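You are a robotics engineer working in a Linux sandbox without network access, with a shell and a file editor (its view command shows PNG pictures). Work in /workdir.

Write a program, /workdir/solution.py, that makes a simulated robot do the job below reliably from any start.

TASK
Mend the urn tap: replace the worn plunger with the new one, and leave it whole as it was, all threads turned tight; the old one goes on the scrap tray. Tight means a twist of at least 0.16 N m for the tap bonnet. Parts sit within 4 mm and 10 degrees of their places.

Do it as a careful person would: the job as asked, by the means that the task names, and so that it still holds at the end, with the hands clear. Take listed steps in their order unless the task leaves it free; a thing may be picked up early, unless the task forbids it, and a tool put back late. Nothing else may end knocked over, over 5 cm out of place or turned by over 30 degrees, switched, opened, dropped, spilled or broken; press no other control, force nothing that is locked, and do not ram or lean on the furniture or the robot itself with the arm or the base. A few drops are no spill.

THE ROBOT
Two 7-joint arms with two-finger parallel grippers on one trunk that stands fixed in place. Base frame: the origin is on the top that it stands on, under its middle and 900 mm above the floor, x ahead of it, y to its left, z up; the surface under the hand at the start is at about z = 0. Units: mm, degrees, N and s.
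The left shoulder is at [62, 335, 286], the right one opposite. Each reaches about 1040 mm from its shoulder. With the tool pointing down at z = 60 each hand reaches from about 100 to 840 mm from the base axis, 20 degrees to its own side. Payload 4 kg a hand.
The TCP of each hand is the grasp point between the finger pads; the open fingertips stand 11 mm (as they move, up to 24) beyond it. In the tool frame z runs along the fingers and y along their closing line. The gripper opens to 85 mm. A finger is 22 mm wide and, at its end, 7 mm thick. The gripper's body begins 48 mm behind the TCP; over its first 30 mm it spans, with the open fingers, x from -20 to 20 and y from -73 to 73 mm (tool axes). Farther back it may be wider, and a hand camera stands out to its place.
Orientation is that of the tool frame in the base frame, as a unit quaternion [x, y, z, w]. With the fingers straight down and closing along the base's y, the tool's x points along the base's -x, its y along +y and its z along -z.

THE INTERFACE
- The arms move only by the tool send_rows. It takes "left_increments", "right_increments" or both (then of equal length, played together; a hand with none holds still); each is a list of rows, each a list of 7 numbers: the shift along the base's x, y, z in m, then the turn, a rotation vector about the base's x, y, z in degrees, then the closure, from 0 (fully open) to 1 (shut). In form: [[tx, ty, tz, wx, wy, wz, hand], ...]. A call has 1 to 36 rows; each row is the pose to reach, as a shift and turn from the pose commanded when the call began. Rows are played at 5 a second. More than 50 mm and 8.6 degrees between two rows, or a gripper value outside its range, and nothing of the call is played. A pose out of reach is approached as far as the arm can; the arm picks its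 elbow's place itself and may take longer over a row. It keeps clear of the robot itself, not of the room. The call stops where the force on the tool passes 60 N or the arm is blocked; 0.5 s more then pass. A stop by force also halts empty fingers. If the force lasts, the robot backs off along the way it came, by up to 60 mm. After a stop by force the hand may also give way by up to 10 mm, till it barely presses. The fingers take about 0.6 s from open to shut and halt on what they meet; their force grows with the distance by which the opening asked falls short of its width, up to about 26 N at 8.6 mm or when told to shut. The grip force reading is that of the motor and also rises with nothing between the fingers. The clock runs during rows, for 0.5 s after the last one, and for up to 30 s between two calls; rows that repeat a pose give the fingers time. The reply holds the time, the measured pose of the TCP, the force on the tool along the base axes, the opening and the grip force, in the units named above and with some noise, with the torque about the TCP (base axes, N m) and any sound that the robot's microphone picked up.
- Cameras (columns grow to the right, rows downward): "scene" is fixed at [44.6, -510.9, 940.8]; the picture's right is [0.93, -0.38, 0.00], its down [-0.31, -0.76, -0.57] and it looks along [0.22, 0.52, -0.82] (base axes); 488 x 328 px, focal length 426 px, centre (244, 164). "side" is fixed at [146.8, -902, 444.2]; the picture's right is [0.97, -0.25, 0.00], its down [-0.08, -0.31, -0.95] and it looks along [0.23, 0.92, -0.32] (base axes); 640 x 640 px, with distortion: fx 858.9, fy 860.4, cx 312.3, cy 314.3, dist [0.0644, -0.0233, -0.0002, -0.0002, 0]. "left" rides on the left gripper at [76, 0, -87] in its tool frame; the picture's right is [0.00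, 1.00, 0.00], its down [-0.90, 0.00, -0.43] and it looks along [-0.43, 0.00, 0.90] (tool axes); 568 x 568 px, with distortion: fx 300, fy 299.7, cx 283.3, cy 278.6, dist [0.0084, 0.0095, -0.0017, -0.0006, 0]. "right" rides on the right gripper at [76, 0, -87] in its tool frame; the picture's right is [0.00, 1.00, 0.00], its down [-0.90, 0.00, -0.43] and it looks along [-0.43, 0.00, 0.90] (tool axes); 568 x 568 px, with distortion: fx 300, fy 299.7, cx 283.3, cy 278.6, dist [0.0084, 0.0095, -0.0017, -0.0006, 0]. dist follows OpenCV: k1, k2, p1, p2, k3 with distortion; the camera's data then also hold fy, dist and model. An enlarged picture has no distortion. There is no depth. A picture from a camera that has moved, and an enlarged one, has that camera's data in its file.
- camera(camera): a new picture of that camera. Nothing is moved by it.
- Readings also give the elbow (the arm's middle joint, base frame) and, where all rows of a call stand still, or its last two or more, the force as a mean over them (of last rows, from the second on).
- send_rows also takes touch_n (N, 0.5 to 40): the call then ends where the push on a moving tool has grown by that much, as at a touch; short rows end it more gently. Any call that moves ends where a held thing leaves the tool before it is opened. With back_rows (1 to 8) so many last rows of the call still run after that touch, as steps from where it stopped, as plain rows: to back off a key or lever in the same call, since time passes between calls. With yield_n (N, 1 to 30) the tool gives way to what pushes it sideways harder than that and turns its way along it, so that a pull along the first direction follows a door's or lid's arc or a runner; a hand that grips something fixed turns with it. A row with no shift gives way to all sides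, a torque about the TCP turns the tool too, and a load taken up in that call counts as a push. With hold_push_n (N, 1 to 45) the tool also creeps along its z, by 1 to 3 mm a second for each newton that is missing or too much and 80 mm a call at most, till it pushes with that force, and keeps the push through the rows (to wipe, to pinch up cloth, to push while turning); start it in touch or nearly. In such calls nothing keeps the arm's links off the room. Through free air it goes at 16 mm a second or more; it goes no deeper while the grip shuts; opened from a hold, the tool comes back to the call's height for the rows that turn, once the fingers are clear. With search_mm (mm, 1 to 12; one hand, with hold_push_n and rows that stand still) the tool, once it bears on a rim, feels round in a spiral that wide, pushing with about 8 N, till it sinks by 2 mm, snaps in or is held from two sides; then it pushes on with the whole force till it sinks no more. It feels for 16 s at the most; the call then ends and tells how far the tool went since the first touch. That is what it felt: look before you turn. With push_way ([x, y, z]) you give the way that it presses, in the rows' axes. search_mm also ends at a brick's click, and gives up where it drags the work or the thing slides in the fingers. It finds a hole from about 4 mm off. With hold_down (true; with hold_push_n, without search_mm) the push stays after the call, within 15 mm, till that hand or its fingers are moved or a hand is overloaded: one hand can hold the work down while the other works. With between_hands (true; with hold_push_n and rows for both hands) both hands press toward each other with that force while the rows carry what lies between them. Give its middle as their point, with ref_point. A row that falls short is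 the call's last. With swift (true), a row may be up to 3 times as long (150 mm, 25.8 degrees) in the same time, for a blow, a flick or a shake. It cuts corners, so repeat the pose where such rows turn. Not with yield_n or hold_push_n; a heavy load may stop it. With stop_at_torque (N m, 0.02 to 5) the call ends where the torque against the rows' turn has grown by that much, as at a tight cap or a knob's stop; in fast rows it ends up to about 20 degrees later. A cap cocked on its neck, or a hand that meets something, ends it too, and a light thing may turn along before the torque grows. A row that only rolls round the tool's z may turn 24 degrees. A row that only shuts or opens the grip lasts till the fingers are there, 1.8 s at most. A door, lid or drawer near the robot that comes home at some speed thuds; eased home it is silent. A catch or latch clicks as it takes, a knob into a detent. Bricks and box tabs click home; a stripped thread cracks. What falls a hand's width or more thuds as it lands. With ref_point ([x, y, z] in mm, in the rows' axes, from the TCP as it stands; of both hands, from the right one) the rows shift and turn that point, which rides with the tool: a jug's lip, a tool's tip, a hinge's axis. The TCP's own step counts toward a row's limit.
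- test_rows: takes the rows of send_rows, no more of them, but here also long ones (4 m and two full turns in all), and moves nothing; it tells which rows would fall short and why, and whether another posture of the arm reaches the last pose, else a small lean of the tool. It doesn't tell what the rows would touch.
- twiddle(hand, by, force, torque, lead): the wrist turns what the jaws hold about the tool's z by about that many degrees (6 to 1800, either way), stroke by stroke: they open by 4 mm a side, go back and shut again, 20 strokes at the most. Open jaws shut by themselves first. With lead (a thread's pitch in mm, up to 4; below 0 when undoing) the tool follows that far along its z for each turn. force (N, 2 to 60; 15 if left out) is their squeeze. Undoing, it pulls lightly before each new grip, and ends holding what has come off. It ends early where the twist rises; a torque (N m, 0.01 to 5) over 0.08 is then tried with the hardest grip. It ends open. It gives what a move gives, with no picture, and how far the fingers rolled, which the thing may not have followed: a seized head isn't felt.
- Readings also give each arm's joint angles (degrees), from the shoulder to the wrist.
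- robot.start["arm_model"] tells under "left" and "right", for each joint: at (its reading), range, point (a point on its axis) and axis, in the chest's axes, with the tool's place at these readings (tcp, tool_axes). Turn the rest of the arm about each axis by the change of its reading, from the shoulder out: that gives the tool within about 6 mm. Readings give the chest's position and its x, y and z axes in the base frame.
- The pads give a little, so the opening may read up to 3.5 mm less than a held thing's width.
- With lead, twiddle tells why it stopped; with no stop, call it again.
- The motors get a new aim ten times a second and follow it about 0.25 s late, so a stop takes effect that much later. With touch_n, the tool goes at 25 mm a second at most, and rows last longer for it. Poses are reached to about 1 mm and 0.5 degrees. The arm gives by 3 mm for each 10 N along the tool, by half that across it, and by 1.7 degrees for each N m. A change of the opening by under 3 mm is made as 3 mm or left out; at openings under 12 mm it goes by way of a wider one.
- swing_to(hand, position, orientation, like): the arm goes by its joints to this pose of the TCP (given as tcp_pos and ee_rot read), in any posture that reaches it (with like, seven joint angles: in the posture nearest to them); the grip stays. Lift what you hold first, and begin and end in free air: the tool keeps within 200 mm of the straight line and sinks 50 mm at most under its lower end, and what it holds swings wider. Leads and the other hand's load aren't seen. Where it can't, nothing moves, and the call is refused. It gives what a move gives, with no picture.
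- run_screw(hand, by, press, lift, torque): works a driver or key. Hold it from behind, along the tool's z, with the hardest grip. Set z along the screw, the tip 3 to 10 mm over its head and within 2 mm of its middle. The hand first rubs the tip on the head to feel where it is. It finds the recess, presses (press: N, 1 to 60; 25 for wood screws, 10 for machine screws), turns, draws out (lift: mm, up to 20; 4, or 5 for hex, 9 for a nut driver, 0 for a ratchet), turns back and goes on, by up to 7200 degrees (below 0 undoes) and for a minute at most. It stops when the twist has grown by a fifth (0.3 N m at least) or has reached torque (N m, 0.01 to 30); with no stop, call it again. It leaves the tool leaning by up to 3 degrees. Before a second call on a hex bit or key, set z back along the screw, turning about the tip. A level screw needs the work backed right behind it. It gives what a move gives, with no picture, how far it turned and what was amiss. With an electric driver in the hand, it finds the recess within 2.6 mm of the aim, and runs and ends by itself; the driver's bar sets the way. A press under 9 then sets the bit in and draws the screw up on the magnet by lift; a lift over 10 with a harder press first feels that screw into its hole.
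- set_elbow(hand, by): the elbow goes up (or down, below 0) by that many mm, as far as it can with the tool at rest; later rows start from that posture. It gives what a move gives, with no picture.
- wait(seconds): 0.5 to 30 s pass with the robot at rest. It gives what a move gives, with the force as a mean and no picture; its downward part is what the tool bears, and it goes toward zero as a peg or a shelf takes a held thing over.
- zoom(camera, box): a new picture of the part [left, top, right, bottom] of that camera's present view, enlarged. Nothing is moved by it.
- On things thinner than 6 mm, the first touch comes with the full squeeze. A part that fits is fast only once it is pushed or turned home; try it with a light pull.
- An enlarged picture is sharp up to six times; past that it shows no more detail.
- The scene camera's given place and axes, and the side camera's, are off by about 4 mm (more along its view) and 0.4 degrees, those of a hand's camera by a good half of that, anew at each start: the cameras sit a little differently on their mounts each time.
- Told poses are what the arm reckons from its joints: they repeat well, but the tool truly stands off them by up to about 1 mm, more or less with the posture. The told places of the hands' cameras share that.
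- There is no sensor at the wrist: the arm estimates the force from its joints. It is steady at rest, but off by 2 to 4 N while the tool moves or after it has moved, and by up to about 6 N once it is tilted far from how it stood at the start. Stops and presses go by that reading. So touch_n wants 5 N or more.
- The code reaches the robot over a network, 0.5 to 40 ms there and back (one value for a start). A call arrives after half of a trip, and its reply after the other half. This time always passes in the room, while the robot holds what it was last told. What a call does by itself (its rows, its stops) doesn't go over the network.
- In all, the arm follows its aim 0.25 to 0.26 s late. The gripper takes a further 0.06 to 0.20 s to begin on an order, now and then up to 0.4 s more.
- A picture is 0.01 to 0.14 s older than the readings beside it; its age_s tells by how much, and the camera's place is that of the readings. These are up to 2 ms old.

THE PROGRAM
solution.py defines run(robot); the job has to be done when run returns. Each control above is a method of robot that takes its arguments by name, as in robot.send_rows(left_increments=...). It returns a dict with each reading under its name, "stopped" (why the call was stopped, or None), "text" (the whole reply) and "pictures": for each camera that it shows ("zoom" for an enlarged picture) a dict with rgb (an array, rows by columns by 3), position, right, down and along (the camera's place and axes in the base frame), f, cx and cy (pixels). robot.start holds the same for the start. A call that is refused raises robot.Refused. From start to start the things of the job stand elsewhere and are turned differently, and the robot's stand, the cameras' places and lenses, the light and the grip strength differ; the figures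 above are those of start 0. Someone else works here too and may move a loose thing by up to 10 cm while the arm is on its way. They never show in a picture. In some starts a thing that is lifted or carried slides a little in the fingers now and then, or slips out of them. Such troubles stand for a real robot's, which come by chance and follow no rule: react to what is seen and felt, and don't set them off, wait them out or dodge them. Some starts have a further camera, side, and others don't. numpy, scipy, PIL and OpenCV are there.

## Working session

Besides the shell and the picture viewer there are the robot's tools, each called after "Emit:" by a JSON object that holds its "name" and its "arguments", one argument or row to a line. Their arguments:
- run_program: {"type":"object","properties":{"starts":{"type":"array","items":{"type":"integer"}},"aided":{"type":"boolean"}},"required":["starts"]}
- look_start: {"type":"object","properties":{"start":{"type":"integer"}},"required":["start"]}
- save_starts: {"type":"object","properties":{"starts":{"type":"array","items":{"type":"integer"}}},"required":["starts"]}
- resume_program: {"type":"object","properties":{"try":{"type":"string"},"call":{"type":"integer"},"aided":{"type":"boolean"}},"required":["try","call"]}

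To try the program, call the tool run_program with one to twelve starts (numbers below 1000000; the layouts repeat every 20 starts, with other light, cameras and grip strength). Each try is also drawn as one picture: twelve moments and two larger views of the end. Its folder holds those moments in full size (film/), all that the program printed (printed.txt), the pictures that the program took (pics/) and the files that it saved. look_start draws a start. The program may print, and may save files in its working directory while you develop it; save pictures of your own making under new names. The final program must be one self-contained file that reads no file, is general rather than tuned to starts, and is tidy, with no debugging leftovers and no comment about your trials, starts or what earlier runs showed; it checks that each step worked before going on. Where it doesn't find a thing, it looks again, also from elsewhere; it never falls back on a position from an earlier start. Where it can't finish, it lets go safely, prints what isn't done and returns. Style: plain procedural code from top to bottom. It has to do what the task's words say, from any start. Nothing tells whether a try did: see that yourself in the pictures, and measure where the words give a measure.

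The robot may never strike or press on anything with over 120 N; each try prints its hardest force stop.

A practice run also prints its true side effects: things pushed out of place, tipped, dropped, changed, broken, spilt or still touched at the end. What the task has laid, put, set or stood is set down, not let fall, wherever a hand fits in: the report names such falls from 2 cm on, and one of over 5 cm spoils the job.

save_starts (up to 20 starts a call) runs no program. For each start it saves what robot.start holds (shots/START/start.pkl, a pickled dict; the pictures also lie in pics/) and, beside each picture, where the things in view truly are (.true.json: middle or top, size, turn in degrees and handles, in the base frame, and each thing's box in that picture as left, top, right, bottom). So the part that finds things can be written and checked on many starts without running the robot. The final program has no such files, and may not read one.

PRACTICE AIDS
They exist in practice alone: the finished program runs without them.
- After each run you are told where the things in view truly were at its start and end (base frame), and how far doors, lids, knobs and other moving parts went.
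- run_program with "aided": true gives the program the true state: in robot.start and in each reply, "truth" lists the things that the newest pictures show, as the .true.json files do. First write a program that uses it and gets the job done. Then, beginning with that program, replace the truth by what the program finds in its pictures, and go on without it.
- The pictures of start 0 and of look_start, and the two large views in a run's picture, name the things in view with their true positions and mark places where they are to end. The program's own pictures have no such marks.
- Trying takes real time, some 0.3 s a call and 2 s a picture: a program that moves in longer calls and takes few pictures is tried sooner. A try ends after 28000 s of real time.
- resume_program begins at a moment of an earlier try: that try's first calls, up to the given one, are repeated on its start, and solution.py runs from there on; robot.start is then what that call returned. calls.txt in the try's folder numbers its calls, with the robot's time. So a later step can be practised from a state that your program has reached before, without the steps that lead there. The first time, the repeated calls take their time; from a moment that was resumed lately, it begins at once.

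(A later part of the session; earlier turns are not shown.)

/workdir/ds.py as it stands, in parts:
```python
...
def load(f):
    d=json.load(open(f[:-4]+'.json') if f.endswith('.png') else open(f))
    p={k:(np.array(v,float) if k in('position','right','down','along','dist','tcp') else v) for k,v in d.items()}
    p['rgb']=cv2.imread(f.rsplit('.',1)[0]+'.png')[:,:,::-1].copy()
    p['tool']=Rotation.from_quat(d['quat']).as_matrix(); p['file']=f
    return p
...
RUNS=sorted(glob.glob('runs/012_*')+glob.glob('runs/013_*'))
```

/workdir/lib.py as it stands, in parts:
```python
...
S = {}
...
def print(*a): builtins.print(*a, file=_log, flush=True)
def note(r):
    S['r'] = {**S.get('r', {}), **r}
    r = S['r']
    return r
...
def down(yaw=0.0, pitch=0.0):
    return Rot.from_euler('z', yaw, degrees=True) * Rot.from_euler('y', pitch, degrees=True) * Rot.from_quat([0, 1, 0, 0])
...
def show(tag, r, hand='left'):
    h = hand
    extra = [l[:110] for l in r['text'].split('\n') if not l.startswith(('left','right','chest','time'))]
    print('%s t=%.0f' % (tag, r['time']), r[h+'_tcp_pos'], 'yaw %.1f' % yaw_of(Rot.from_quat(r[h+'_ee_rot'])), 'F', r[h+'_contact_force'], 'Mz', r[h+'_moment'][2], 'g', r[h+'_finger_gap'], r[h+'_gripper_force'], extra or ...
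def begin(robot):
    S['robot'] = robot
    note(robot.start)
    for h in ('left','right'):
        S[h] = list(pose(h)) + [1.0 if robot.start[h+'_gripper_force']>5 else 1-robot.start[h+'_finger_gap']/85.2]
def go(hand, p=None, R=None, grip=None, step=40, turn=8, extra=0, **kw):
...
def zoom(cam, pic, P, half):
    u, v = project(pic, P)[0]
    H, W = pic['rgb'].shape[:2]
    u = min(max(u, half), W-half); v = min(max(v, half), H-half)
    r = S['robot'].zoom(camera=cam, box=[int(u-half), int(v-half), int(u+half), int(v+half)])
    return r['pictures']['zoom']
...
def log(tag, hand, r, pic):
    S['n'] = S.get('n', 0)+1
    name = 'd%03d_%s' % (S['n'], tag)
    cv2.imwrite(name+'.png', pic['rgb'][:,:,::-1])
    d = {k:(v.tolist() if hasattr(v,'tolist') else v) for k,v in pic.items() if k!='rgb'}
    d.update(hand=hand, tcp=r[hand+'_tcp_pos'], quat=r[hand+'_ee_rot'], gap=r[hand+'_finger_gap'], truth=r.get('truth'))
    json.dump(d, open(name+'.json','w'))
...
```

View /workdir/tmp/m.png

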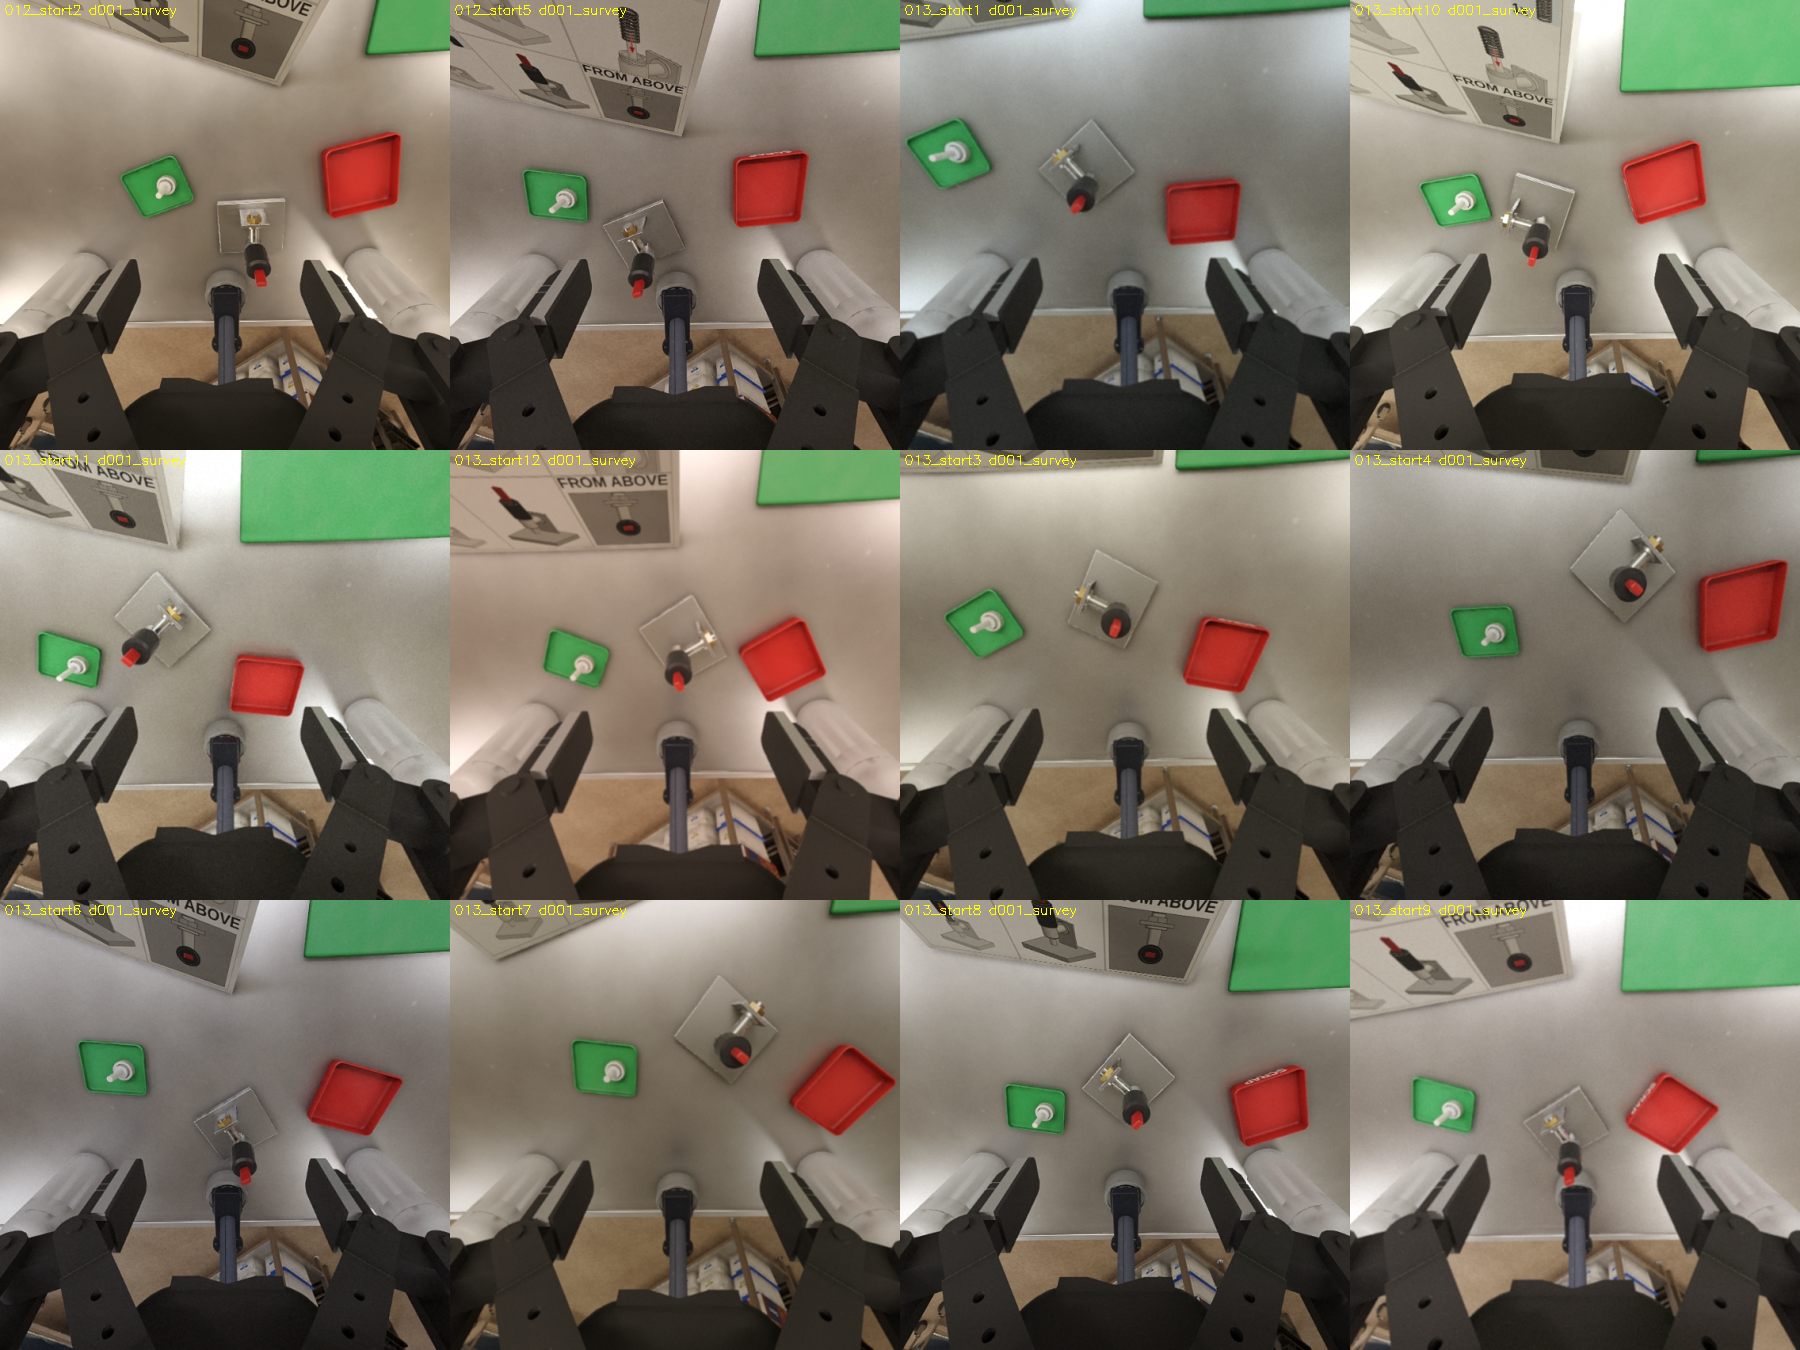

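```bash
cd /workdir && for r in runs/012_* runs/013_*; do echo "$r $(grep -h '^grip tap spring' $r/log.txt | head -1 | awk '{print $NF}') | pulls: $(grep -c '^pull' $r/log.txt) | $(grep -h '^twiddle' $r/log.txt | sed 's/.*Mz//') | $(grep -A1 '^twiddle' $r/log.txt | tail -1 | cut -c20-) $(grep yaw0 $r/log.txt)"; done; python3 - <<'EOF'
import pickle
s=pickle.load(open('shots/3/start.pkl','rb'))
print([k for k in s]); m=s['arm_model']['left']
print({k:(v if k!='joints' else [(j['range'],j['point']) for j in v]) for k,v in m.items()})
print({k:v for k,v in s['pictures']['left'].items() if k!='rgb'}, s['left_tcp_pos'], s['left_ee_rot'])
import numpy as np
from scipy.spatial.transform import Rotation as R
for i in range(0,20,3):
    s=pickle.load(open('shots/%d/start.pkl'%i,'rb')); p=s['pictures']['right']; M=R.from_quat(s['right_ee_rot']).as_matrix()
    print((M.T@(np.array(p['position'])-s['right_tcp_pos'])).round(1),(M.T@p['along']).round(3),p['f'],p['cx'],p['cy'],p['rgb'].shape,s['chest position'],np.round(s['chest axes'][0],3), type(p['position']))
EOF
```

```text
runs/012_start2 35.0 | pulls: 1 |  0.04 g 61.9 0.0 ['fingers rolled: 32.0', 'strokes: 2', 'stopped: the twist at the wrist rose to the torque asked for'] | [157.0, -57.0, 135.0] -89.0 0 [90.0, 180.0] yaw0 -88.0
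runs/012_start5 29.5 | pulls: 1 |  -0.15 g 60.9 0.0 ['fingers rolled: 47.0', 'strokes: 2', 'stopped: the twist at the wrist rose to the torque asked for'] | [141.0, 61.0, 135.0] -69.0 0 [90.0, 180.0] yaw0 -68.0
runs/013_start1 37.9 | pulls: 1 |  |  
runs/013_start10 24.4 | pulls: 1 |  0.09 g 62.0 0.0 ['fingers rolled: 47.0', 'strokes: 2', 'stopped: the twist at the wrist rose to the torque asked for'] | [200.0, 65.0, 135.0] -19.0 0 [90.0, 180.0] yaw0 -19.0
runs/013_start11 24.9 | pulls: 1 |  |  
runs/013_start12 32.8 | pulls: 1 |  0.07 g 62.7 0.0 ['fingers rolled: 42.0', 'strokes: 2', 'stopped: the twist at the wrist rose to the torque asked for'] | [244.0, -3.0, 135.0] -147.0 0 [90.0, 180.0] yaw0 -149.0
runs/013_start3 32.7 | pulls: 1 |  -0.08 g 62.8 0.1 ['fingers rolled: 41.0', 'strokes: 2', 'stopped: the twist at the wrist rose to the torque asked for'] | [326.0, 12.0, 135.0] -28.0 0 [90.0, 180.0] yaw0 -27.0
runs/013_start4 44.7 | pulls: 2 |  0.07 g 61.6 0.1 ['fingers rolled: 31.0', 'strokes: 2', 'stopped: the twist at the wrist rose to the torque asked for'] | [371.0, -71.0, 135.0] 44.0 0 [90.0, 180.0] yaw0 -134.0
runs/013_start6 38.9 | pulls: 1 |  0.05 g 0.0 29.9 ['fingers rolled: 0.0', 'strokes: 0', 'stopped: the jaws are shut, and hold nothing'] | [265.0, -92.0, 24.0] 50.0 116 [-14.0, 62.0] yaw0 -59.0
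runs/013_start7 36.1 | pulls: 1 |  -0.22 g 60.8 0.0 ['fingers rolled: 47.0', 'strokes: 2', 'stopped: the twist at the wrist rose to the torque asked for'] | [352.0, -79.0, 135.0] -129.0 0 [90.0, 180.0] yaw0 -129.0
runs/013_start8 26.6 | pulls: 2 |  0.0 g 60.7 0.1 ['fingers rolled: 32.0', 'strokes: 2', 'stopped: the twist at the wrist rose to the torque asked for'] | [261.0, -19.0, 135.0] -45.0 0 [90.0, 180.0] yaw0 -43.0
runs/013_start9 25.8 | pulls: 1 |  |  
['stopped', 'text', 'time', 'left_tcp_pos', 'left_ee_rot', 'left_contact_force', 'left_moment', 'left_finger_gap', 'left_gripper_force', 'left_joint angles', 'left_elbow', 'right_tcp_pos', 'right_ee_rot', 'right_contact_force', 'right_moment', 'right_finger_gap', 'right_gripper_force', 'right_joint angles', 'right_elbow', 'chest position', 'chest axes', 'pictures', 'arm_model']
{'at': [8.47, 4.16, -25.37, 93.47, 1.71, 82.54, 145.68], 'range': [[-175.0, 175.0], [-126.0, 126.0], [-175.0, 175.0], [2.0, 145.0], [-175.0, 175.0], [-117.0, 117.0], [-175.0, 175.0]], 'point': [[60.0, 330.0, -128.3], [60.8, 335.3, 0.0], [76.8, 339.4, 209.9], [88.4, 331.8, 419.9], [256.2, 210.9, 393.9], [343.2, 152.0, 380.6], [343.6, 151.2, 213.1]], 'axis': [[0.0, 0.0, -1.0], [0.1473, 0.9891, 0.0], [0.0717, -0.0107, 0.9974], [0.5558, 0.8308, -0.0311], [0.8224, -0.5549, -0.1257], [0.5591, 0.8291, -0.0014], [0.0027, -0.0035, -1.0]], 'slides': [False, False, False, False, False, False, False], 'tcp': [344.0, 150.7, 71.1], 'tool_axes': [[-1.0, -0.0057, -0.0027], [-0.0057, 1.0, -0.0036], [0.0027, -0.0035, -1.0]]}
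{'position': array([267.9, 149.7, 443.9]), 'right': array([-0.0062,  1.    , -0.0036]), 'down': array([0.9012, 0.007 , 0.4333]), 'along': array([ 4.333e-01, -5.000e-04, -9.012e-01]), 'f': 300.0, 'cx': 283.3, 'cy': 278.6, 'fy': 299.7, 'dist': array([ 0.0084,  0.0095, -0.0017, -0.0006,  0.    ]), 'model': 'radial', 'age_s': 0.105} [344.0, 150.6, 356.9] [-0.003, 1.0, -0.002, 0.002]
[ 76.5  -0.6 -86.4] [-0.431 -0.     0.902] 300.0 283.3 278.6 (568, 568, 3) [-0.0, 0.1, 285.7] [1. 0. 0.] <class 'numpy.ndarray'>
[ 74.9  -0.7 -86.2] [-0.431  0.     0.902] 300.0 283.3 278.6 (568, 568, 3) [0.2, 0.1, 286.0] [1. 0. 0.] <class 'numpy.ndarray'>
[ 75.4  -1.  -86.3] [-0.43   0.     0.903] 300.0 283.3 278.6 (568, 568, 3) [0.0, 0.0, 285.7] [1. 0. 0.] <class 'numpy.ndarray'>
[ 76.9   0.1 -86.4] [-0.431  0.001  0.902] 300.0 283.3 278.6 (568, 568, 3) [0.0, -0.1, 285.8] [1. 0. 0.] <class 'numpy.ndarray'>
[ 76.5  -0.4 -86.3] [-0.43   0.     0.903] 300.0 283.3 278.6 (568, 568, 3) [0.1, 0.1, 285.9] [1. 0. 0.] <class 'numpy.ndarray'>
[ 76.4   0.6 -86.8] [-0.429 -0.     0.903] 300.0 283.3 278.6 (568, 568, 3) [0.2, 0.1, 285.7] [1. 0. 0.] <class 'numpy.ndarray'>
[ 76.3   0.8 -86.3] [-0.43  -0.001  0.903] 300.0 283.3 278.6 (568, 568, 3) [-0.0, -0.1, 285.5] [1. 0. 0.] <class 'numpy.ndarray'>
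```

```bash
cd /workdir && python3 - <<'EOF'
from ds import *
import pickle
for run in RUNS[:7]:
    v=[]
    for f in sorted(glob.glob(run+'/d*.json')):
        d=json.load(open(f))
        if d['hand']!='left': continue
        M=Rotation.from_quat(d['quat']).as_matrix()
        v.append(np.r_[M.T@(np.array(d['position'])-d['tcp']),M.T@d['along']*100])
    v=np.array(v)
    s=pickle.load(open('shots/%s/start.pkl'%run.split('start')[1],'rb')); p=s['pictures']['left']; M=Rotation.from_quat(s['left_ee_rot']).as_matrix()
    print(run,v.mean(0).round(2),v.std(0).round(2),'start',(M.T@(p['position']-s['left_tcp_pos'])).round(1))
EOF
```

```text
runs/012_start2 [ 7.586e+01  6.900e-01 -8.723e+01 -4.294e+01  3.000e-02  9.031e+01] [0.43 0.36 0.22 0.07 0.08 0.03] start [ 75.2  -0.7 -87.2]
runs/012_start5 [ 7.589e+01 -5.200e-01 -8.721e+01 -4.303e+01  8.000e-02  9.027e+01] [0.34 0.42 0.15 0.05 0.1  0.02] start [ 75.2   0.7 -86.9]
runs/013_start1 [ 7.541e+01 -9.000e-02 -8.717e+01 -4.309e+01 -7.000e-02  9.024e+01] [0.39 0.36 0.13 0.04 0.14 0.02] start [ 76.3   0.1 -87.2]
runs/013_start10 [ 7.616e+01 -3.300e-01 -8.721e+01 -4.293e+01  3.000e-02  9.032e+01] [0.41 0.43 0.15 0.1  0.1  0.05] start [ 74.8   0.1 -87.3]
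runs/013_start11 [ 7.574e+01  4.500e-01 -8.711e+01 -4.303e+01  7.000e-02  9.027e+01] [0.31 0.33 0.14 0.05 0.08 0.03] start [ 75.4  -0.8 -87.3]
runs/013_start12 [ 7.525e+01 -3.200e-01 -8.717e+01 -4.304e+01 -5.000e-02  9.026e+01] [0.38 0.31 0.17 0.08 0.08 0.04] start [ 76.8   0.5 -87.2]
runs/013_start3 [ 7.536e+01  6.000e-01 -8.719e+01 -4.296e+01  4.000e-02  9.030e+01] [0.53 0.4  0.19 0.08 0.08 0.04] start [ 75.8  -0.8 -87.3]
```

```bash
cd /workdir && python3 - <<'EOF'
from ds import *
import pickle
np.set_printoptions(suppress=True,linewidth=200)
for run in RUNS[:2]+RUNS[6:7]:
    s=pickle.load(open('shots/%s/start.pkl'%run.split('start')[1],'rb')); p=s['pictures']['left']; M=Rotation.from_quat(s['left_ee_rot']).as_matrix()
    print(run,'start',(p['position']-s['left_tcp_pos']-M@[76,0,-87]).round(1))
    o=[]
    for f in sorted(glob.glob(run+'/d*.json'))[:18]:
        d=json.load(open(f))
        if d['hand']!='left': continue
        M=Rotation.from_quat(d['quat']).as_matrix()
        o.append('%s %s'%(f.split('/')[-1][5:11],(np.array(d['position'])-d['tcp']-M@[76,0,-87]).round(1)))
    print(' ; '.join(o))
EOF
```

```text
runs/012_start2 start [ 0.8 -0.7  0.2]
survey [-0.  -1.   0.3] ; cal.js [-0.  -0.7  0.3] ; cal.js [ 0.2 -0.3  0.5] ; cal.js [ 0.4 -0.3  0. ] ; cal.js [ 0.  -1.1  0.4] ; cal.js [ 0.5 -1.1  0.4] ; cal.js [ 0.3 -1.1  0.3] ; held_t [ 0.2 -0.9  0.2] ; open.j [ 0.2 -1.   0.5] ; over_t [-0.  -0.6  0.4] ; held_t [ 0.1 -0.9  0.3] ; empty. [-0.1 -0.9  0.2] ; spares [-0.3 -0.7  0.2] ; over_n [-0.2 -1.  -0.2]
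runs/012_start5 start [ 0.8  0.7 -0.1]
survey [-0.   0.6  0.1] ; cal.js [0.1 0.8 0.1] ; cal.js [0.1 0.8 0.3] ; cal.js [0.5 0.9 0.1] ; cal.js [0.1 1.  0.2] ; cal.js [0.4 0.5 0. ] ; cal.js [0.5 0.2 0.2] ; held_t [0.2 0.4 0. ] ; open.j [-0.1  0.4  0. ] ; over_t [0.  0.7 0.2] ; held_t [-0.4  0.5  0.4] ; empty. [-0.3  0.7  0.4] ; spares [-0.2  0.6  0.2] ; over_n [-0.2  0.7  0.2]
runs/013_start3 start [ 0.2 -0.8  0.3]
survey [-0.3 -1.1 -0.1] ; cal.js [-0.8 -0.8  0. ] ; cal.js [-0.6 -0.7  0.3] ; cal.js [-0.4 -0.8  0.4] ; cal.js [-0.5 -0.9  0.3] ; cal.js [-0.3 -1.5  0.4] ; cal.js [-0.1 -1.2  0.2] ; held_t [-0.6 -1.2  0.2] ; open.j [-0.5 -0.6  0.1] ; over_t [-0.8 -1.   0.3] ; held_t [-0.6 -0.7  0.3] ; empty. [-0.8 -0.7  0. ] ; spares [-0.6 -0.6  0.1] ; over_n [-0.8 -0.7  0.2]
```

```bash
cd /workdir && cp solution.py tmp/aided_solution.py && cat lib.py > solution.py && cat >> solution.py <<'EOF'
def run(robot):
    begin(robot); h='left'
    np.set_printoptions(suppress=True)
    def off(r,pic):
        C=np.stack([pic['right'],pic['down'],pic['along']],1); Ct=np.array([[0,1,0],[-.9028,0,-.43],[-.43,0,.9028]]).T
        return (pic['position']-r[h+'_tcp_pos']-C@Ct.T@[76,0,-87]).round(2)
    print('start',off(robot.start,robot.start['pictures'][h]))
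    for p,yaw in (((330,0,380),179),((330,0,230),179),((330,0,230),90),((330,0,230),179),((330,0,230),265),((330,20,230),179),((330,20,200),179),((200,-100,230),179),((200,-100,230),90),((300,250,230),179)):
        r=dict(go(h,p,down(yaw),extra=1)); a=robot.camera(camera=h)['pictures'][h]
        w=robot.wait(seconds=0.5); b=robot.camera(camera=h)['pictures'][h]; w2=robot.wait(seconds=0.5)
        print(p,yaw,'tcp',r[h+'_tcp_pos'],w[h+'_tcp_pos'],w2[h+'_tcp_pos'],'off',off(r,a),off(w,b),'cam moved',(b['position']-a['position']).round(2))
    r=robot.test_rows(left_increments=[[-0.1,0.05,-0.16,0,0,0,0]]); print({k:v for k,v in r.items()})
EOF
```

```text
(no output)
```

Emit:
{"name": "run_program", "arguments": {
  "starts": [3],
  "aided": true
}}

```text
start 3: the program ran to its end; ended at 49 s after 51 calls; force stops 0; side effects: none; picture: runs/014_start3/film.png
truly, at the start (base frame, mm): urn tap body middle [332.0, 26.0, 50.0], turned -27.0 degrees; new plunger middle [303.0, 257.0, 40.0], turned -65.0 degrees; tap bonnet middle [326.0, 12.0, 135.0], turned -27.0 degrees; scrap tray middle [223.0, -196.0, 15.0], turned 78.0 degrees; spares tray middle [294.0, 275.0, 9.0], turned -65.0 degrees; urn tap leaflet middle [626.0, 151.0, 133.0], turned -89.0 degrees
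truly, at the end (base frame, mm): urn tap body middle [332.0, 26.0, 50.0], turned -27.0 degrees; new plunger middle [303.0, 257.0, 40.0], turned -65.0 degrees; tap bonnet middle [326.0, 12.0, 135.0], turned -27.0 degrees; scrap tray middle [223.0, -196.0, 15.0], turned 78.0 degrees; spares tray middle [294.0, 275.0, 9.0], turned -65.0 degrees; urn tap leaflet middle [626.0, 151.0, 133.0], turned -89.0 degrees
```

```bash
cd /workdir && cat runs/014_start3/log.txt | cut -c1-700
```

```text
start [ 0.21 -0.74  0.29]
(330, 0, 380) 179 tcp [330.3, -0.2, 379.7] [330.3, 0.0, 379.9] [330.3, 0.0, 379.8] off [-0.57 -0.91  0.06] [-0.63 -0.86  0.03] cam moved [-0.1  0.2  0.2]
(330, 0, 230) 179 tcp [330.1, 0.8, 230.1] [330.1, 0.7, 230.4] [330.1, 0.7, 230.3] off [-0.27 -1.01 -0.05] [-0.34 -0.98 -0.07] cam moved [-0.1  0.   0.3]
(330, 0, 230) 90 tcp [329.7, 0.3, 230.1] [329.6, 0.3, 230.2] [329.6, 0.3, 230.2] off [-0.11 -0.7   0.02] [ 0.01 -0.72  0.  ] cam moved [0.1 0.  0.1]
(330, 0, 230) 179 tcp [329.9, -0.0, 230.0] [330.0, -0.0, 229.8] [330.0, -0.0, 229.9] off [-0.6  -0.94  0.31] [-0.63 -0.94  0.24] cam moved [ 0.1 -0.1 -0.3]
(330, 0, 230) 265 tcp [330.0, -0.0, 230.0] [329.9, 0.1, 229.8] [329.9, 0.1, 229.9] off [-0.42 -1.21  0.33] [-0.42 -1.3   0.33] cam moved [ 0.   0.  -0.2]
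(330, 20, 230) 179 tcp [330.0, 20.1, 229.8] [330.0, 20.0, 229.7] [330.0, 20.0, 229.8] off [-0.44 -0.71  0.21] [-0.45 -0.7   0.22] cam moved [ 0.   0.  -0.1]
(330, 20, 200) 179 tcp [330.0, 20.1, 200.0] [330.1, 20.0, 200.0] [330.1, 20.0, 200.0] off [-0.44 -0.72  0.21] [-0.53 -0.64  0.1 ] cam moved [ 0.   0.  -0.1]
(200, -100, 230) 179 tcp [199.8, -100.3, 230.1] [200.2, -100.1, 230.4] [200.2, -100.1, 230.3] off [-0.43 -0.57  0.19] [-0.46 -0.6   0.22] cam moved [0.4 0.3 0.3]
(200, -100, 230) 90 tcp [200.1, -100.0, 230.0] [200.2, -100.0, 230.1] [200.2, -100.1, 230.1] off [-0.17 -0.66  0.19] [-0.27 -0.68  0.17] cam moved [0.1 0.  0.1]
(300, 250, 230) 179 tcp [299.5, 250.0, 229.7] [299.6, 249.7, 229.6] [299.6, 249.6, 229.7] off [-0.61 -0.7   0.22] [-0.61 -0.72  0.04] cam moved [ 0.1 -0.6 -0.3]
{'stopped': None, 'text': 'left hand would fall short: row 1 (row 1: joint 4 at its end (1 is at the shoulder); short by 72.0 mm and 0.0 degrees; no clear posture reaches the last pose from here; it does with the tool turned by [0.0, 15.0, 0.0] degrees about the base axes)', 'left hand would fall short': 'row 1 (row 1: joint 4 at its end (1 is at the shoulder); short by 72.0 mm and 0.0 degrees; no clear posture reaches the last pose from here; it does with the tool turned by [0.0, 15.0, 0.0] degrees about the base axes)', 'truth': [{'name': 'urn tap body', 'centre': [332.0, 26.0, 50.0], 'size': [140.0, 120.0, 100.0], 'yaw': -27.0, 'tilt': 0, 'foot_top_z': [0.0, 100.0]}, {'name': 'new plunger
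```

```bash
cd /workdir
cat > core.py <<'EOF'
"""Mends the urn tap: takes out bonnet, spring and worn plunger, fits the new plunger and puts the tap together again.

Lengths are in mm and angles in degrees. A pose of the tool is (position, matrix of its axes).
The place of a round thing is (foot, axis), and a hold is such a place in the tool's frame.
"""
import math
from types import SimpleNamespace

import cv2
import numpy as np
from scipy.optimize import least_squares
from scipy.spatial.transform import Rotation

UP = np.array([0.0, 0.0, 1.0])
SIDE = {'left': 1, 'right': -1}
CAMERA_AT = np.array([76.0, 0.0, -87.0])
CAMERA_AXES = np.array([[0.0, 1.0, 0.0], [-0.9028, 0.0, -0.43], [-0.43, 0.0, 0.9028]])
VIEWPOINTS = [(330, 0, 380), (300, 170, 400), (300, -170, 400)]
CELL = 2.0
TABLE = np.stack(np.meshgrid(np.arange(0, 700, CELL), np.arange(-600, 600, CELL), [0.0], indexing='ij'), -1)[:, :, 0]
THREAD_PITCH = 2.5
THREAD_LENGTH = 1080
STROKE = 170
TIGHTENING_TORQUE = 0.3

# Measured from the foot along the axis. Tubes (inner radius, outer radius, from, to) are what hides other things;
# rings (radius, height) and flanks (radius, from, to) are the edges that pictures show.
# A part is gripped at the height grip, where it is width wide, and its foot sits at the height seat in the tap.
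PLUNGER = SimpleNamespace(
    tubes=[(0, 11.3, 5, 21.7), (0, 4.8, 21, 70.4), (0, 3.4, 70, 71.7)],
    rings=[(11.65, 5), (11.65, 22), (5.1, 70.6), (3.7, 72)], flanks=[(11.65, 5, 22), (5.1, 23, 70)],
    radius=11.65, length=72, grip=69, width=10, seat=66)
SHAPES = {
    'worn plunger': PLUNGER,
    'new plunger': PLUNGER,
    'spring': SimpleNamespace(
        tubes=[(0, 9.3, 0, 32.6)], rings=[(9.7, 1), (9.7, 33), (7.6, 33)], flanks=[(9.7, 1, 33)],
        radius=9.7, length=34, grip=39, width=19.5, seat=88),
    'bonnet': SimpleNamespace(
        tubes=[(0, 20.7, 1, 52), (0, 16.7, 51, 55.7), (0, 8.5, 55, 90)],
        rings=[(21.3, 1), (21, 52), (17, 56)], flanks=[(21, 31, 52)],
        radius=21.7, length=90, grip=50, width=42, seat=90),
    'neck': SimpleNamespace(
        tubes=[(12.7, 15.7, 60, 98.5), (13.7, 15.7, 98, 99.7)],
        rings=[(16, 100), (13.4, 100), (12.4, 99), (12.3, 90.6)], flanks=[], radius=18, length=100),
    'holder': SimpleNamespace(tubes=[(13, 18, 0, 14)], radius=18, length=14),
}

state = SimpleNamespace()


class Mishap(Exception):
    """A step did not work out, and may be tried again."""


class Unfinished(Exception):
    """The job cannot be finished."""


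# Geometry

def unit(vectors):
    return vectors / np.maximum(np.linalg.norm(vectors, axis=-1, keepdims=True), 1e-9)


def turn(rotation_vector):
    return Rotation.from_rotvec(rotation_vector, degrees=True).as_matrix()


def turn_between(first, second):
    return Rotation.from_matrix(second @ first.T).as_rotvec(degrees=True)


def wrap(angle, period=360):
    return (angle + period / 2) % period - period / 2


def apart(first, second):
    return np.linalg.norm((first - second)[..., :2], axis=-1)


def at_height(point, height):
    return np.array([point[0], point[1], height], float)


def facing(heading):
    """The tool's axes with the fingers straight down and the camera toward the heading."""
    return turn(heading * UP) @ np.diag([1.0, -1.0, -1.0])


def heading_of(tool):
    return math.degrees(math.atan2(tool[0, 1], -tool[1, 1]))


def grid(reach, step):
    ticks = np.arange(-reach, reach + 1e-6, step)
    return np.stack(np.meshgrid(ticks, ticks, [0.0]), -1).reshape(-1, 3)


def fingertip(gap):
    return math.sqrt(57.15 ** 2 - (gap / 2 - 5.3) ** 2) - 32.8


# Pictures

def project(pic, points):
    x, y, depth = np.moveaxis((points - pic['position']) @ pic['axes'].T, -1, 0)
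    x, y = x / np.maximum(depth, 1), y / np.maximum(depth, 1)
    if 'dist' in pic:
        k1, k2, p1, p2, k3 = pic['dist']
        r2 = x * x + y * y
        gain = 1 + r2 * (k1 + r2 * (k2 + r2 * k3))
        x, y = x * gain + 2 * p1 * x * y + p2 * (r2 + 2 * x * x), y * gain + p1 * (r2 + 2 * y * y) + 2 * p2 * x * y
    return np.stack([pic['cx'] + pic['f'] * x, pic['cy'] + pic.get('fy', pic['f']) * y], -1)


def sample(image, pixels):
    flat = pixels.reshape(-1, pixels.shape[-2], 2).astype(np.float32)
    values = cv2.remap(image, flat[..., 0], flat[..., 1], cv2.INTER_LINEAR, borderMode=cv2.BORDER_REPLICATE)
    return values.reshape(pixels.shape[:-1] + image.shape[2:])


def prepare(pic, hand, gap):
    """Adds the tool's pose to a hand camera's picture, and corrects the camera's place."""
    shift, tilt = state.mounts[hand]
    tool = np.array([pic['right'], pic['down'], pic['along']]).T @ CAMERA_AXES
    tcp = pic['position'] - tool @ CAMERA_AT
    return dict(pic, tool=tool, tcp=tcp, gap=gap, position=tcp + tool @ (CAMERA_AT + shift),
                axes=CAMERA_AXES @ (tool @ turn(tilt)).T, log=np.log(pic['rgb'].astype(np.float32) + 25))


def look(robot, centre=None, reach=0):
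    """A picture from the working hand: the whole view, or enlarged around a point."""
    note(robot.wait(seconds=0.5))
    hand, (position, tool) = state.hand, tool_pose()
    if centre is None:
        pic = robot.camera(camera=hand)['pictures'][hand]
    else:
        view = dict(robot.start['pictures'][hand], position=position + tool @ CAMERA_AT, axes=CAMERA_AXES @ tool.T)
        size = np.array(view['rgb'].shape[1::-1])
        half = int(np.clip(reach * view['f'] / max((centre - view['position']) @ view['axes'][2], 1), 48, size.min() / 2))
        middle = np.clip(project(view, centre), half, size - half).astype(int)
        pic = robot.zoom(camera=hand, box=np.r_[middle - half, middle + half].tolist())['pictures']['zoom']
    pic = prepare(pic, hand, reading('finger_gap'))
    state.bias[hand] = pic['tcp'] - reading('tcp_pos')
    return pic


def is_red(rgb):
    red, green, blue = np.moveaxis(rgb.astype(float), -1, 0)
    return red > 1.8 * np.maximum(green, blue) + 10


def is_green(rgb):
    red, green, blue = np.moveaxis(rgb.astype(float), -1, 0)
    return green > 1.2 * np.maximum(red, blue) + 5


def in_tubes(name, foot, axis, points):
    along = (points - foot) @ axis
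    off = np.linalg.norm(points - foot - along[..., None] * axis, axis=-1)
    return np.any([(off >= inner) & (off < outer) & (along > low) & (along < high)
                   for inner, outer, low, high in SHAPES[name].tubes], 0)


def in_view(pic, points):
    """Which points lie in the picture and not behind the gripper."""
    pixels = project(pic, points)
    shown = ((pixels > 3) & (pixels < np.array(pic['rgb'].shape[1::-1]) - 4)).all(-1)
    rays = unit(pic['position'] - points) @ pic['tool']
    lens, half, tip = (pic['position'] - pic['tcp']) @ pic['tool'], pic['gap'] / 2, fingertip(pic['gap'])
    ranges = np.linalg.norm(pic['position'] - points, axis=-1)
    for distance in np.arange(60, 160, 3):
        x, y, z = np.moveaxis(lens - distance * rays, -1, 0)
        x, y = abs(x), abs(y)
        pads = (x < 12) & (y > half - 1.2) & (y < half + 14) & (z < tip + 1)
        links = (x < 21) & (y > half - 1.2) & (y < 75) & (z < tip - 36)
        body = (x < 38) & (y < 75) & (z < -47)
        shown &= ~((pads | links | body) & (distance < ranges))
    return shown


def outline(pic, name, foot, axis, spacing=1.0):
    """The points of a thing's edges that the picture can show, their pixels, and the edges' normals there."""
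    towards = pic['position'] - foot
    front = towards - (towards @ axis) * axis
    distance, front = np.linalg.norm(front), unit(front)
    side = np.cross(axis, front)
    points, ways = [], []
    for radius, height in SHAPES[name].rings:
        angles = np.linspace(0, 2 * np.pi, max(12, int(2 * np.pi * radius / spacing)), endpoint=False)[:, None]
        points.append(foot + height * axis + radius * (np.cos(angles) * front + np.sin(angles) * side))
        ways.append(np.cos(angles) * side - np.sin(angles) * front)
    for radius, low, high in SHAPES[name].flanks:
        heights = np.arange(low + 1, high, 1.5 * spacing)[:, None]
        for sign in (-1, 1) if distance > 1.3 * radius else ():
            out = radius / distance * front + sign * math.sqrt(1 - (radius / distance) ** 2) * side
            points.append(foot + heights * axis + radius * out)
            ways.append(np.tile(axis, (len(heights), 1)))
    points, ways = np.vstack(points), np.vstack(ways)
    rays = points[:, None] + unit(pic['position'] - points)[:, None] * np.geomspace(0.8, 130, 60)[:, None]
    shown = in_view(pic, points) & ~in_tubes(name, foot, axis, rays).any(1)
    for other, place in state.places.items():
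        if other != name:
            shown &= ~in_tubes(other, *place, rays).any(1)
    points, pixels = points[shown], project(pic, points[shown])
    return points, pixels, unit(project(pic, points + 0.1 * ways[shown]) - pixels)[:, ::-1] * [1, -1]


def scan(pic, name, foot, axis, shifts, blur):
    """For each shift of a thing, how well its outline runs along the picture's edges (up to 1)."""
    points, _, normals = outline(pic, name, foot, axis, spacing=2.0)
    if len(points) < 12:
        return np.zeros(len(shifts))
    sigma = max(1, round(blur * pic['f'] / np.linalg.norm(foot - pic['position'])))
    if ('edges', sigma) not in pic:
        smooth = cv2.GaussianBlur(pic['log'], (0, 0), sigma)
        across, down = cv2.Sobel(smooth, -1, 1, 0, scale=sigma / 8), cv2.Sobel(smooth, -1, 0, 1, scale=sigma / 8)
        xx, yy, xy = (across * across).sum(2), (down * down).sum(2), (across * down).sum(2)
        pic['edges', sigma] = np.dstack([xx - yy, 2 * xy]) / (xx + yy + 0.03 ** 2)[..., None]
    doubled = np.stack([normals[:, 0] ** 2 - normals[:, 1] ** 2, 2 * normals[:, 0] * normals[:, 1]], 1)
    return (sample(pic['edges', sigma], project(pic, points + shifts[:, None])) * doubled).sum(2).mean(1)


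def nearest_edges(image, pixels, normals, width):
    """How far along its normal the nearest strong edge lies from each pixel, and how strong it is."""
    steps = np.arange(-math.ceil(width) - 1, math.ceil(width) + 1.1, 0.5)
    lines = pixels[:, None] + steps[:, None] * normals[:, None]
    profiles = np.mean([sample(image, lines + k * (normals[:, ::-1] * [1, -1])[:, None]) for k in (-3, -1.5, 0, 1.5, 3)], 0)
    slopes = np.linalg.norm(profiles[:, 2:] - profiles[:, :-2], axis=-1)
    before, here, after = slopes[:, :-2], slopes[:, 1:-1], slopes[:, 2:]
    strengths = here * ((here >= before) & (here > after))
    offsets = steps[2:-2] + np.clip(0.25 * (before - after) / np.minimum(before - 2 * here + after, -1e-9), -0.25, 0.25)
    best = np.arange(len(pixels)), np.argmax(np.sqrt(strengths) * np.exp(-0.8 * (offsets / width) ** 2), 1)
    return offsets[best], strengths[best]


def fit(pic, name, foot, axis, spread, frame=np.eye(3)):
    """Moves a thing's outline onto the picture's edges; gives its place and the share of the outline that is seen.

    The spread is how far it is expected to be off: along the frame's three axes, then about them.
    """
    image, spread, half = cv2.GaussianBlur(pic['log'], (0, 0), 1.0), np.array(spread, float), SHAPES[name].length / 2
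    first_middle, first_axis, change, share = foot + half * axis, axis, np.zeros(6), 0.0
    for width in (2.0, 1.2, 0.7, 0.5, 0.4):
        points, pixels, normals = outline(pic, name, foot, axis)
        if len(points) < 20:
            return foot, axis, 0.0
        scale = pic['f'] / np.linalg.norm(points - pic['position'], axis=1).mean()
        offsets, strengths = nearest_edges(image, pixels, normals, max(2.0, width * scale))
        moves = list(frame.T) + [np.cross(np.radians(way), points - foot - half * axis) for way in frame.T]
        slopes = np.stack([((project(pic, points + 0.1 * move) - pixels) * normals).sum(1) for move in moves], 1) * 10 * spread
        noise, step = max(0.7, 0.25 * width * scale), np.zeros(6)
        for _ in range(6):
            weights = np.minimum(strengths / 0.03, 1) / (noise ** 2 + (offsets - slopes @ step) ** 2) / 4
            step = np.linalg.solve(slopes.T @ (weights[:, None] * slopes) + np.eye(6), slopes.T @ (weights * offsets) - change)
        change += step
        axis = turn(frame @ (change * spread)[3:]) @ first_axis
        foot = first_middle + frame @ (change * spread)[:3] - half * axis
        share = np.mean((abs(offsets - slopes @ step) < max(1.2, 0.3 * scale)) & (strengths > 0.012))
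    return foot, axis, share
EOF
cat > ds.py <<'EOF'
import json,glob,cv2,pickle,numpy as np
import core
from core import *
np.set_printoptions(suppress=True,linewidth=200,precision=2)
CAL=pickle.load(open('tmp/cal.pkl','rb'))
def load(f,cal=True):
    d=json.load(open(f.rsplit('.',1)[0]+'.json'))
    p={k:(np.array(v,float) if k in('position','right','down','along','dist','tcp') else v) for k,v in d.items()}
    p['rgb']=cv2.imread(f.rsplit('.',1)[0]+'.png')[:,:,::-1].copy(); p['file']=f
    v=CAL.get(f.rsplit('/',1)[0]) if cal and d['hand']=='left' else None
    state.mounts={d['hand']:(v[2:5],v[5:8]) if v is not None else tuple(np.array(d.get('mount',np.zeros((2,3)))))}
    return prepare(p,d['hand'],d['gap'])
NAMES={'bonnet':'tap bonnet','spring':'tap spring'}
def true(p,name):
    for t in p['truth'] or []:
        if t['name']==NAMES.get(name,name): return t
def tfoot(p,name):
    t=true(p,name); return np.array(t['centre'])-[0,0,SHAPES[name].length/2]
def draw(p,items,scale=1):
    im=cv2.resize(p['rgb'][:,:,::-1],None,fx=scale,fy=scale,interpolation=cv2.INTER_CUBIC)
    for pts,col in items:
        for u,v in project(p,pts): cv2.circle(im,(int(((u+.5)*scale-.5)*16),int(((v+.5)*scale-.5)*16)),12,col,-1,cv2.LINE_AA,4)
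    return im
def sheet(ims,cols,name='tmp/m.png',size=None):
    if size: ims=[cv2.resize(i,(size,size),interpolation=cv2.INTER_AREA) for i in ims]
    ims=list(ims)
    while len(ims)%cols: ims.append(np.zeros_like(ims[0]))
    cv2.imwrite(name,np.vstack([np.hstack(ims[i:i+cols]) for i in range(0,len(ims),cols)]))
RUNS=sorted(glob.glob('runs/012_*')+glob.glob('runs/013_*'))
EOF
cat > t5.py <<'EOF'
from ds import *
import time
rng=np.random.default_rng(0)
def test(tag,name,n,others,zs=0.5,show=None):
    E=[];Q=[];S=[];ims=[]
    for run in RUNS:
        fs=sorted(glob.glob(run+'/d*_%s.png'%tag))
        if len(fs)<=n or (run.endswith('start6') and fs[n]>run+'/d019'): continue
        p=load(fs[n]); ax=np.r_[CAL[run][:2],0]
        p0=load(sorted(glob.glob(run+'/d*_cal.png'))[0]); off=ax-tfoot(p0,'bonnet')*[1,1,0]
        state.places={'neck':(ax,UP)}
        for o in others:
            if o=='holder': state.places[o]=(tfoot(p,'new plunger')+off,UP)
            elif true(p,o): state.places[o]=(tfoot(p,o)+off,UP)
        foot=ax if name=='neck' else tfoot(p,name)+off
        if name in('new plunger','worn plunger') and foot[2]>60: foot=ax+[0,0,66]
        g=grid(8,.5)+np.r_[rng.uniform(-.25,.25,2),0]; s=scan(p,name,foot,UP,g,.6); f0=foot+g[s.argmax()]
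        f,a,q=fit(p,name,f0,UP,[2,2,zs,.1,.1,.1])
        E.append(np.r_[(f0-foot)[:2],f-foot]);Q.append(q);S.append(s.max())
        ims.append(draw(p,[(outline(p,name,f,a)[0],(255,128,0))]))
    E=np.array(E); print('%-18s %-12s'%(tag,name),'n',len(E),'mean',E.mean(0),'sd',E.std(0),'max',abs(E).max(0),'q %.2f..%.2f s %.2f..%.2f'%(min(Q),max(Q),min(S),max(S)))
    return ims
if __name__=='__main__':
  t=time.time(); ims=[]
  for zs in (.3,):
    ims+=test('empty','neck',0,[],zs)[:1]
    ims+=test('held_new_plunger','neck',0,['new plunger'],zs)[:1]
    ims+=test('fitted_new','neck',0,['new plunger'],zs)[:1]
    ims+=test('fitted_spring','neck',0,['new plunger','spring'],zs)[:1]
    ims+=test('fitted_new','new plunger',0,[],zs)[:1]
    ims+=test('over_tap_spring','worn plunger',0,['spring'],zs)[:1]
    ims+=test('over_tap_spring','spring',0,['worn plunger'],zs)[:1]
    ims+=test('fitted_spring','spring',0,['new plunger'],zs)[:1]
    ims+=test('over_tap_spring','spring',1,[],zs)[:1]
    ims+=test('over_new_plunger','new plunger',0,['holder'],zs)[:1]
    ims+=test('over_tap_bonnet','bonnet',0,[],zs)[:1]
    ims+=test('done','bonnet',0,[],zs)[:1]
  print(time.time()-t); sheet(ims,4,size=450)
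EOF
python3 t5.py
```

```text
empty              neck         n 11 mean [0.03 0.12 0.18 0.17 0.32] sd [0.34 0.45 0.39 0.4  0.23] max [0.66 1.34 1.06 1.29 0.72] q 0.93..0.99 s 0.62..0.73
held_new_plunger   neck         n 8 mean [0.3  0.06 0.27 0.15 0.06] sd [0.34 0.25 0.34 0.15 0.02] max [1.09 0.44 1.13 0.35 0.09] q 0.79..0.96 s 0.55..0.62
fitted_new         neck         n 8 mean [-0.03  0.17  0.22  0.07  0.41] sd [0.39 0.25 0.39 0.22 0.14] max [0.86 0.67 1.17 0.44 0.69] q 0.89..0.98 s 0.57..0.68
fitted_spring      neck         n 8 mean [0.02 0.09 0.18 0.12 0.22] sd [0.2  0.27 0.35 0.25 0.14] max [0.42 0.59 1.   0.44 0.47] q 0.84..0.96 s 0.54..0.65
fitted_new         new plunger  n 8 mean [ 0.05 -0.45  0.26 -0.47  0.29] sd [0.57 0.36 0.5  0.36 0.09] max [1.01 1.25 1.   1.33 0.35] q 0.54..0.95 s 0.65..0.75
over_tap_spring    worn plunger n 12 mean [ 0.03 -0.06  0.07 -0.04  0.22] sd [0.39 0.23 0.32 0.23 0.02] max [0.85 0.37 0.57 0.45 0.25] q 0.84..0.95 s 0.72..0.78
over_tap_spring    spring       n 12 mean [-1.42  0.02 -1.37 -0.03  0.04] sd [0.65 0.26 0.88 0.3  0.08] max [2.29 0.47 3.14 0.47 0.15] q 0.62..0.82 s 0.70..0.79
fitted_spring      spring       n 8 mean [-2.17  0.23 -2.1   0.31  0.  ] sd [1.07 0.36 0.97 0.35 0.09] max [3.47 0.7  3.53 0.86 0.17] q 0.62..0.80 s 0.59..0.69
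over_tap_spring    spring       n 8 mean [-0.32 -0.21 -0.34 -0.15 -0.17] sd [0.97 0.62 0.93 0.39 0.14] max [1.75 0.92 1.61 0.69 0.33] q 0.66..0.86 s 0.60..0.68
over_new_plunger   new plunger  n 11 mean [-0.1   0.3   0.28  0.35  0.49] sd [0.82 0.79 0.77 0.82 0.13] max [1.58 2.37 1.9  2.38 0.69] q 0.79..0.93 s 0.67..0.71
over_tap_bonnet    bonnet       n 8 mean [ 0.14  0.03  0.24  0.01 -0.11] sd [0.73 0.49 0.73 0.41 0.17] max [1.26 0.85 1.64 0.74 0.3 ] q 0.90..0.97 s 0.69..0.76
done               bonnet       n 8 mean [ 0.13  0.07  0.35  0.23 -0.  ] sd [0.52 0.37 0.59 0.38 0.22] max [1.28 0.62 1.65 0.9  0.45] q 0.88..0.96 s 0.72..0.80
8.645696640014648
```

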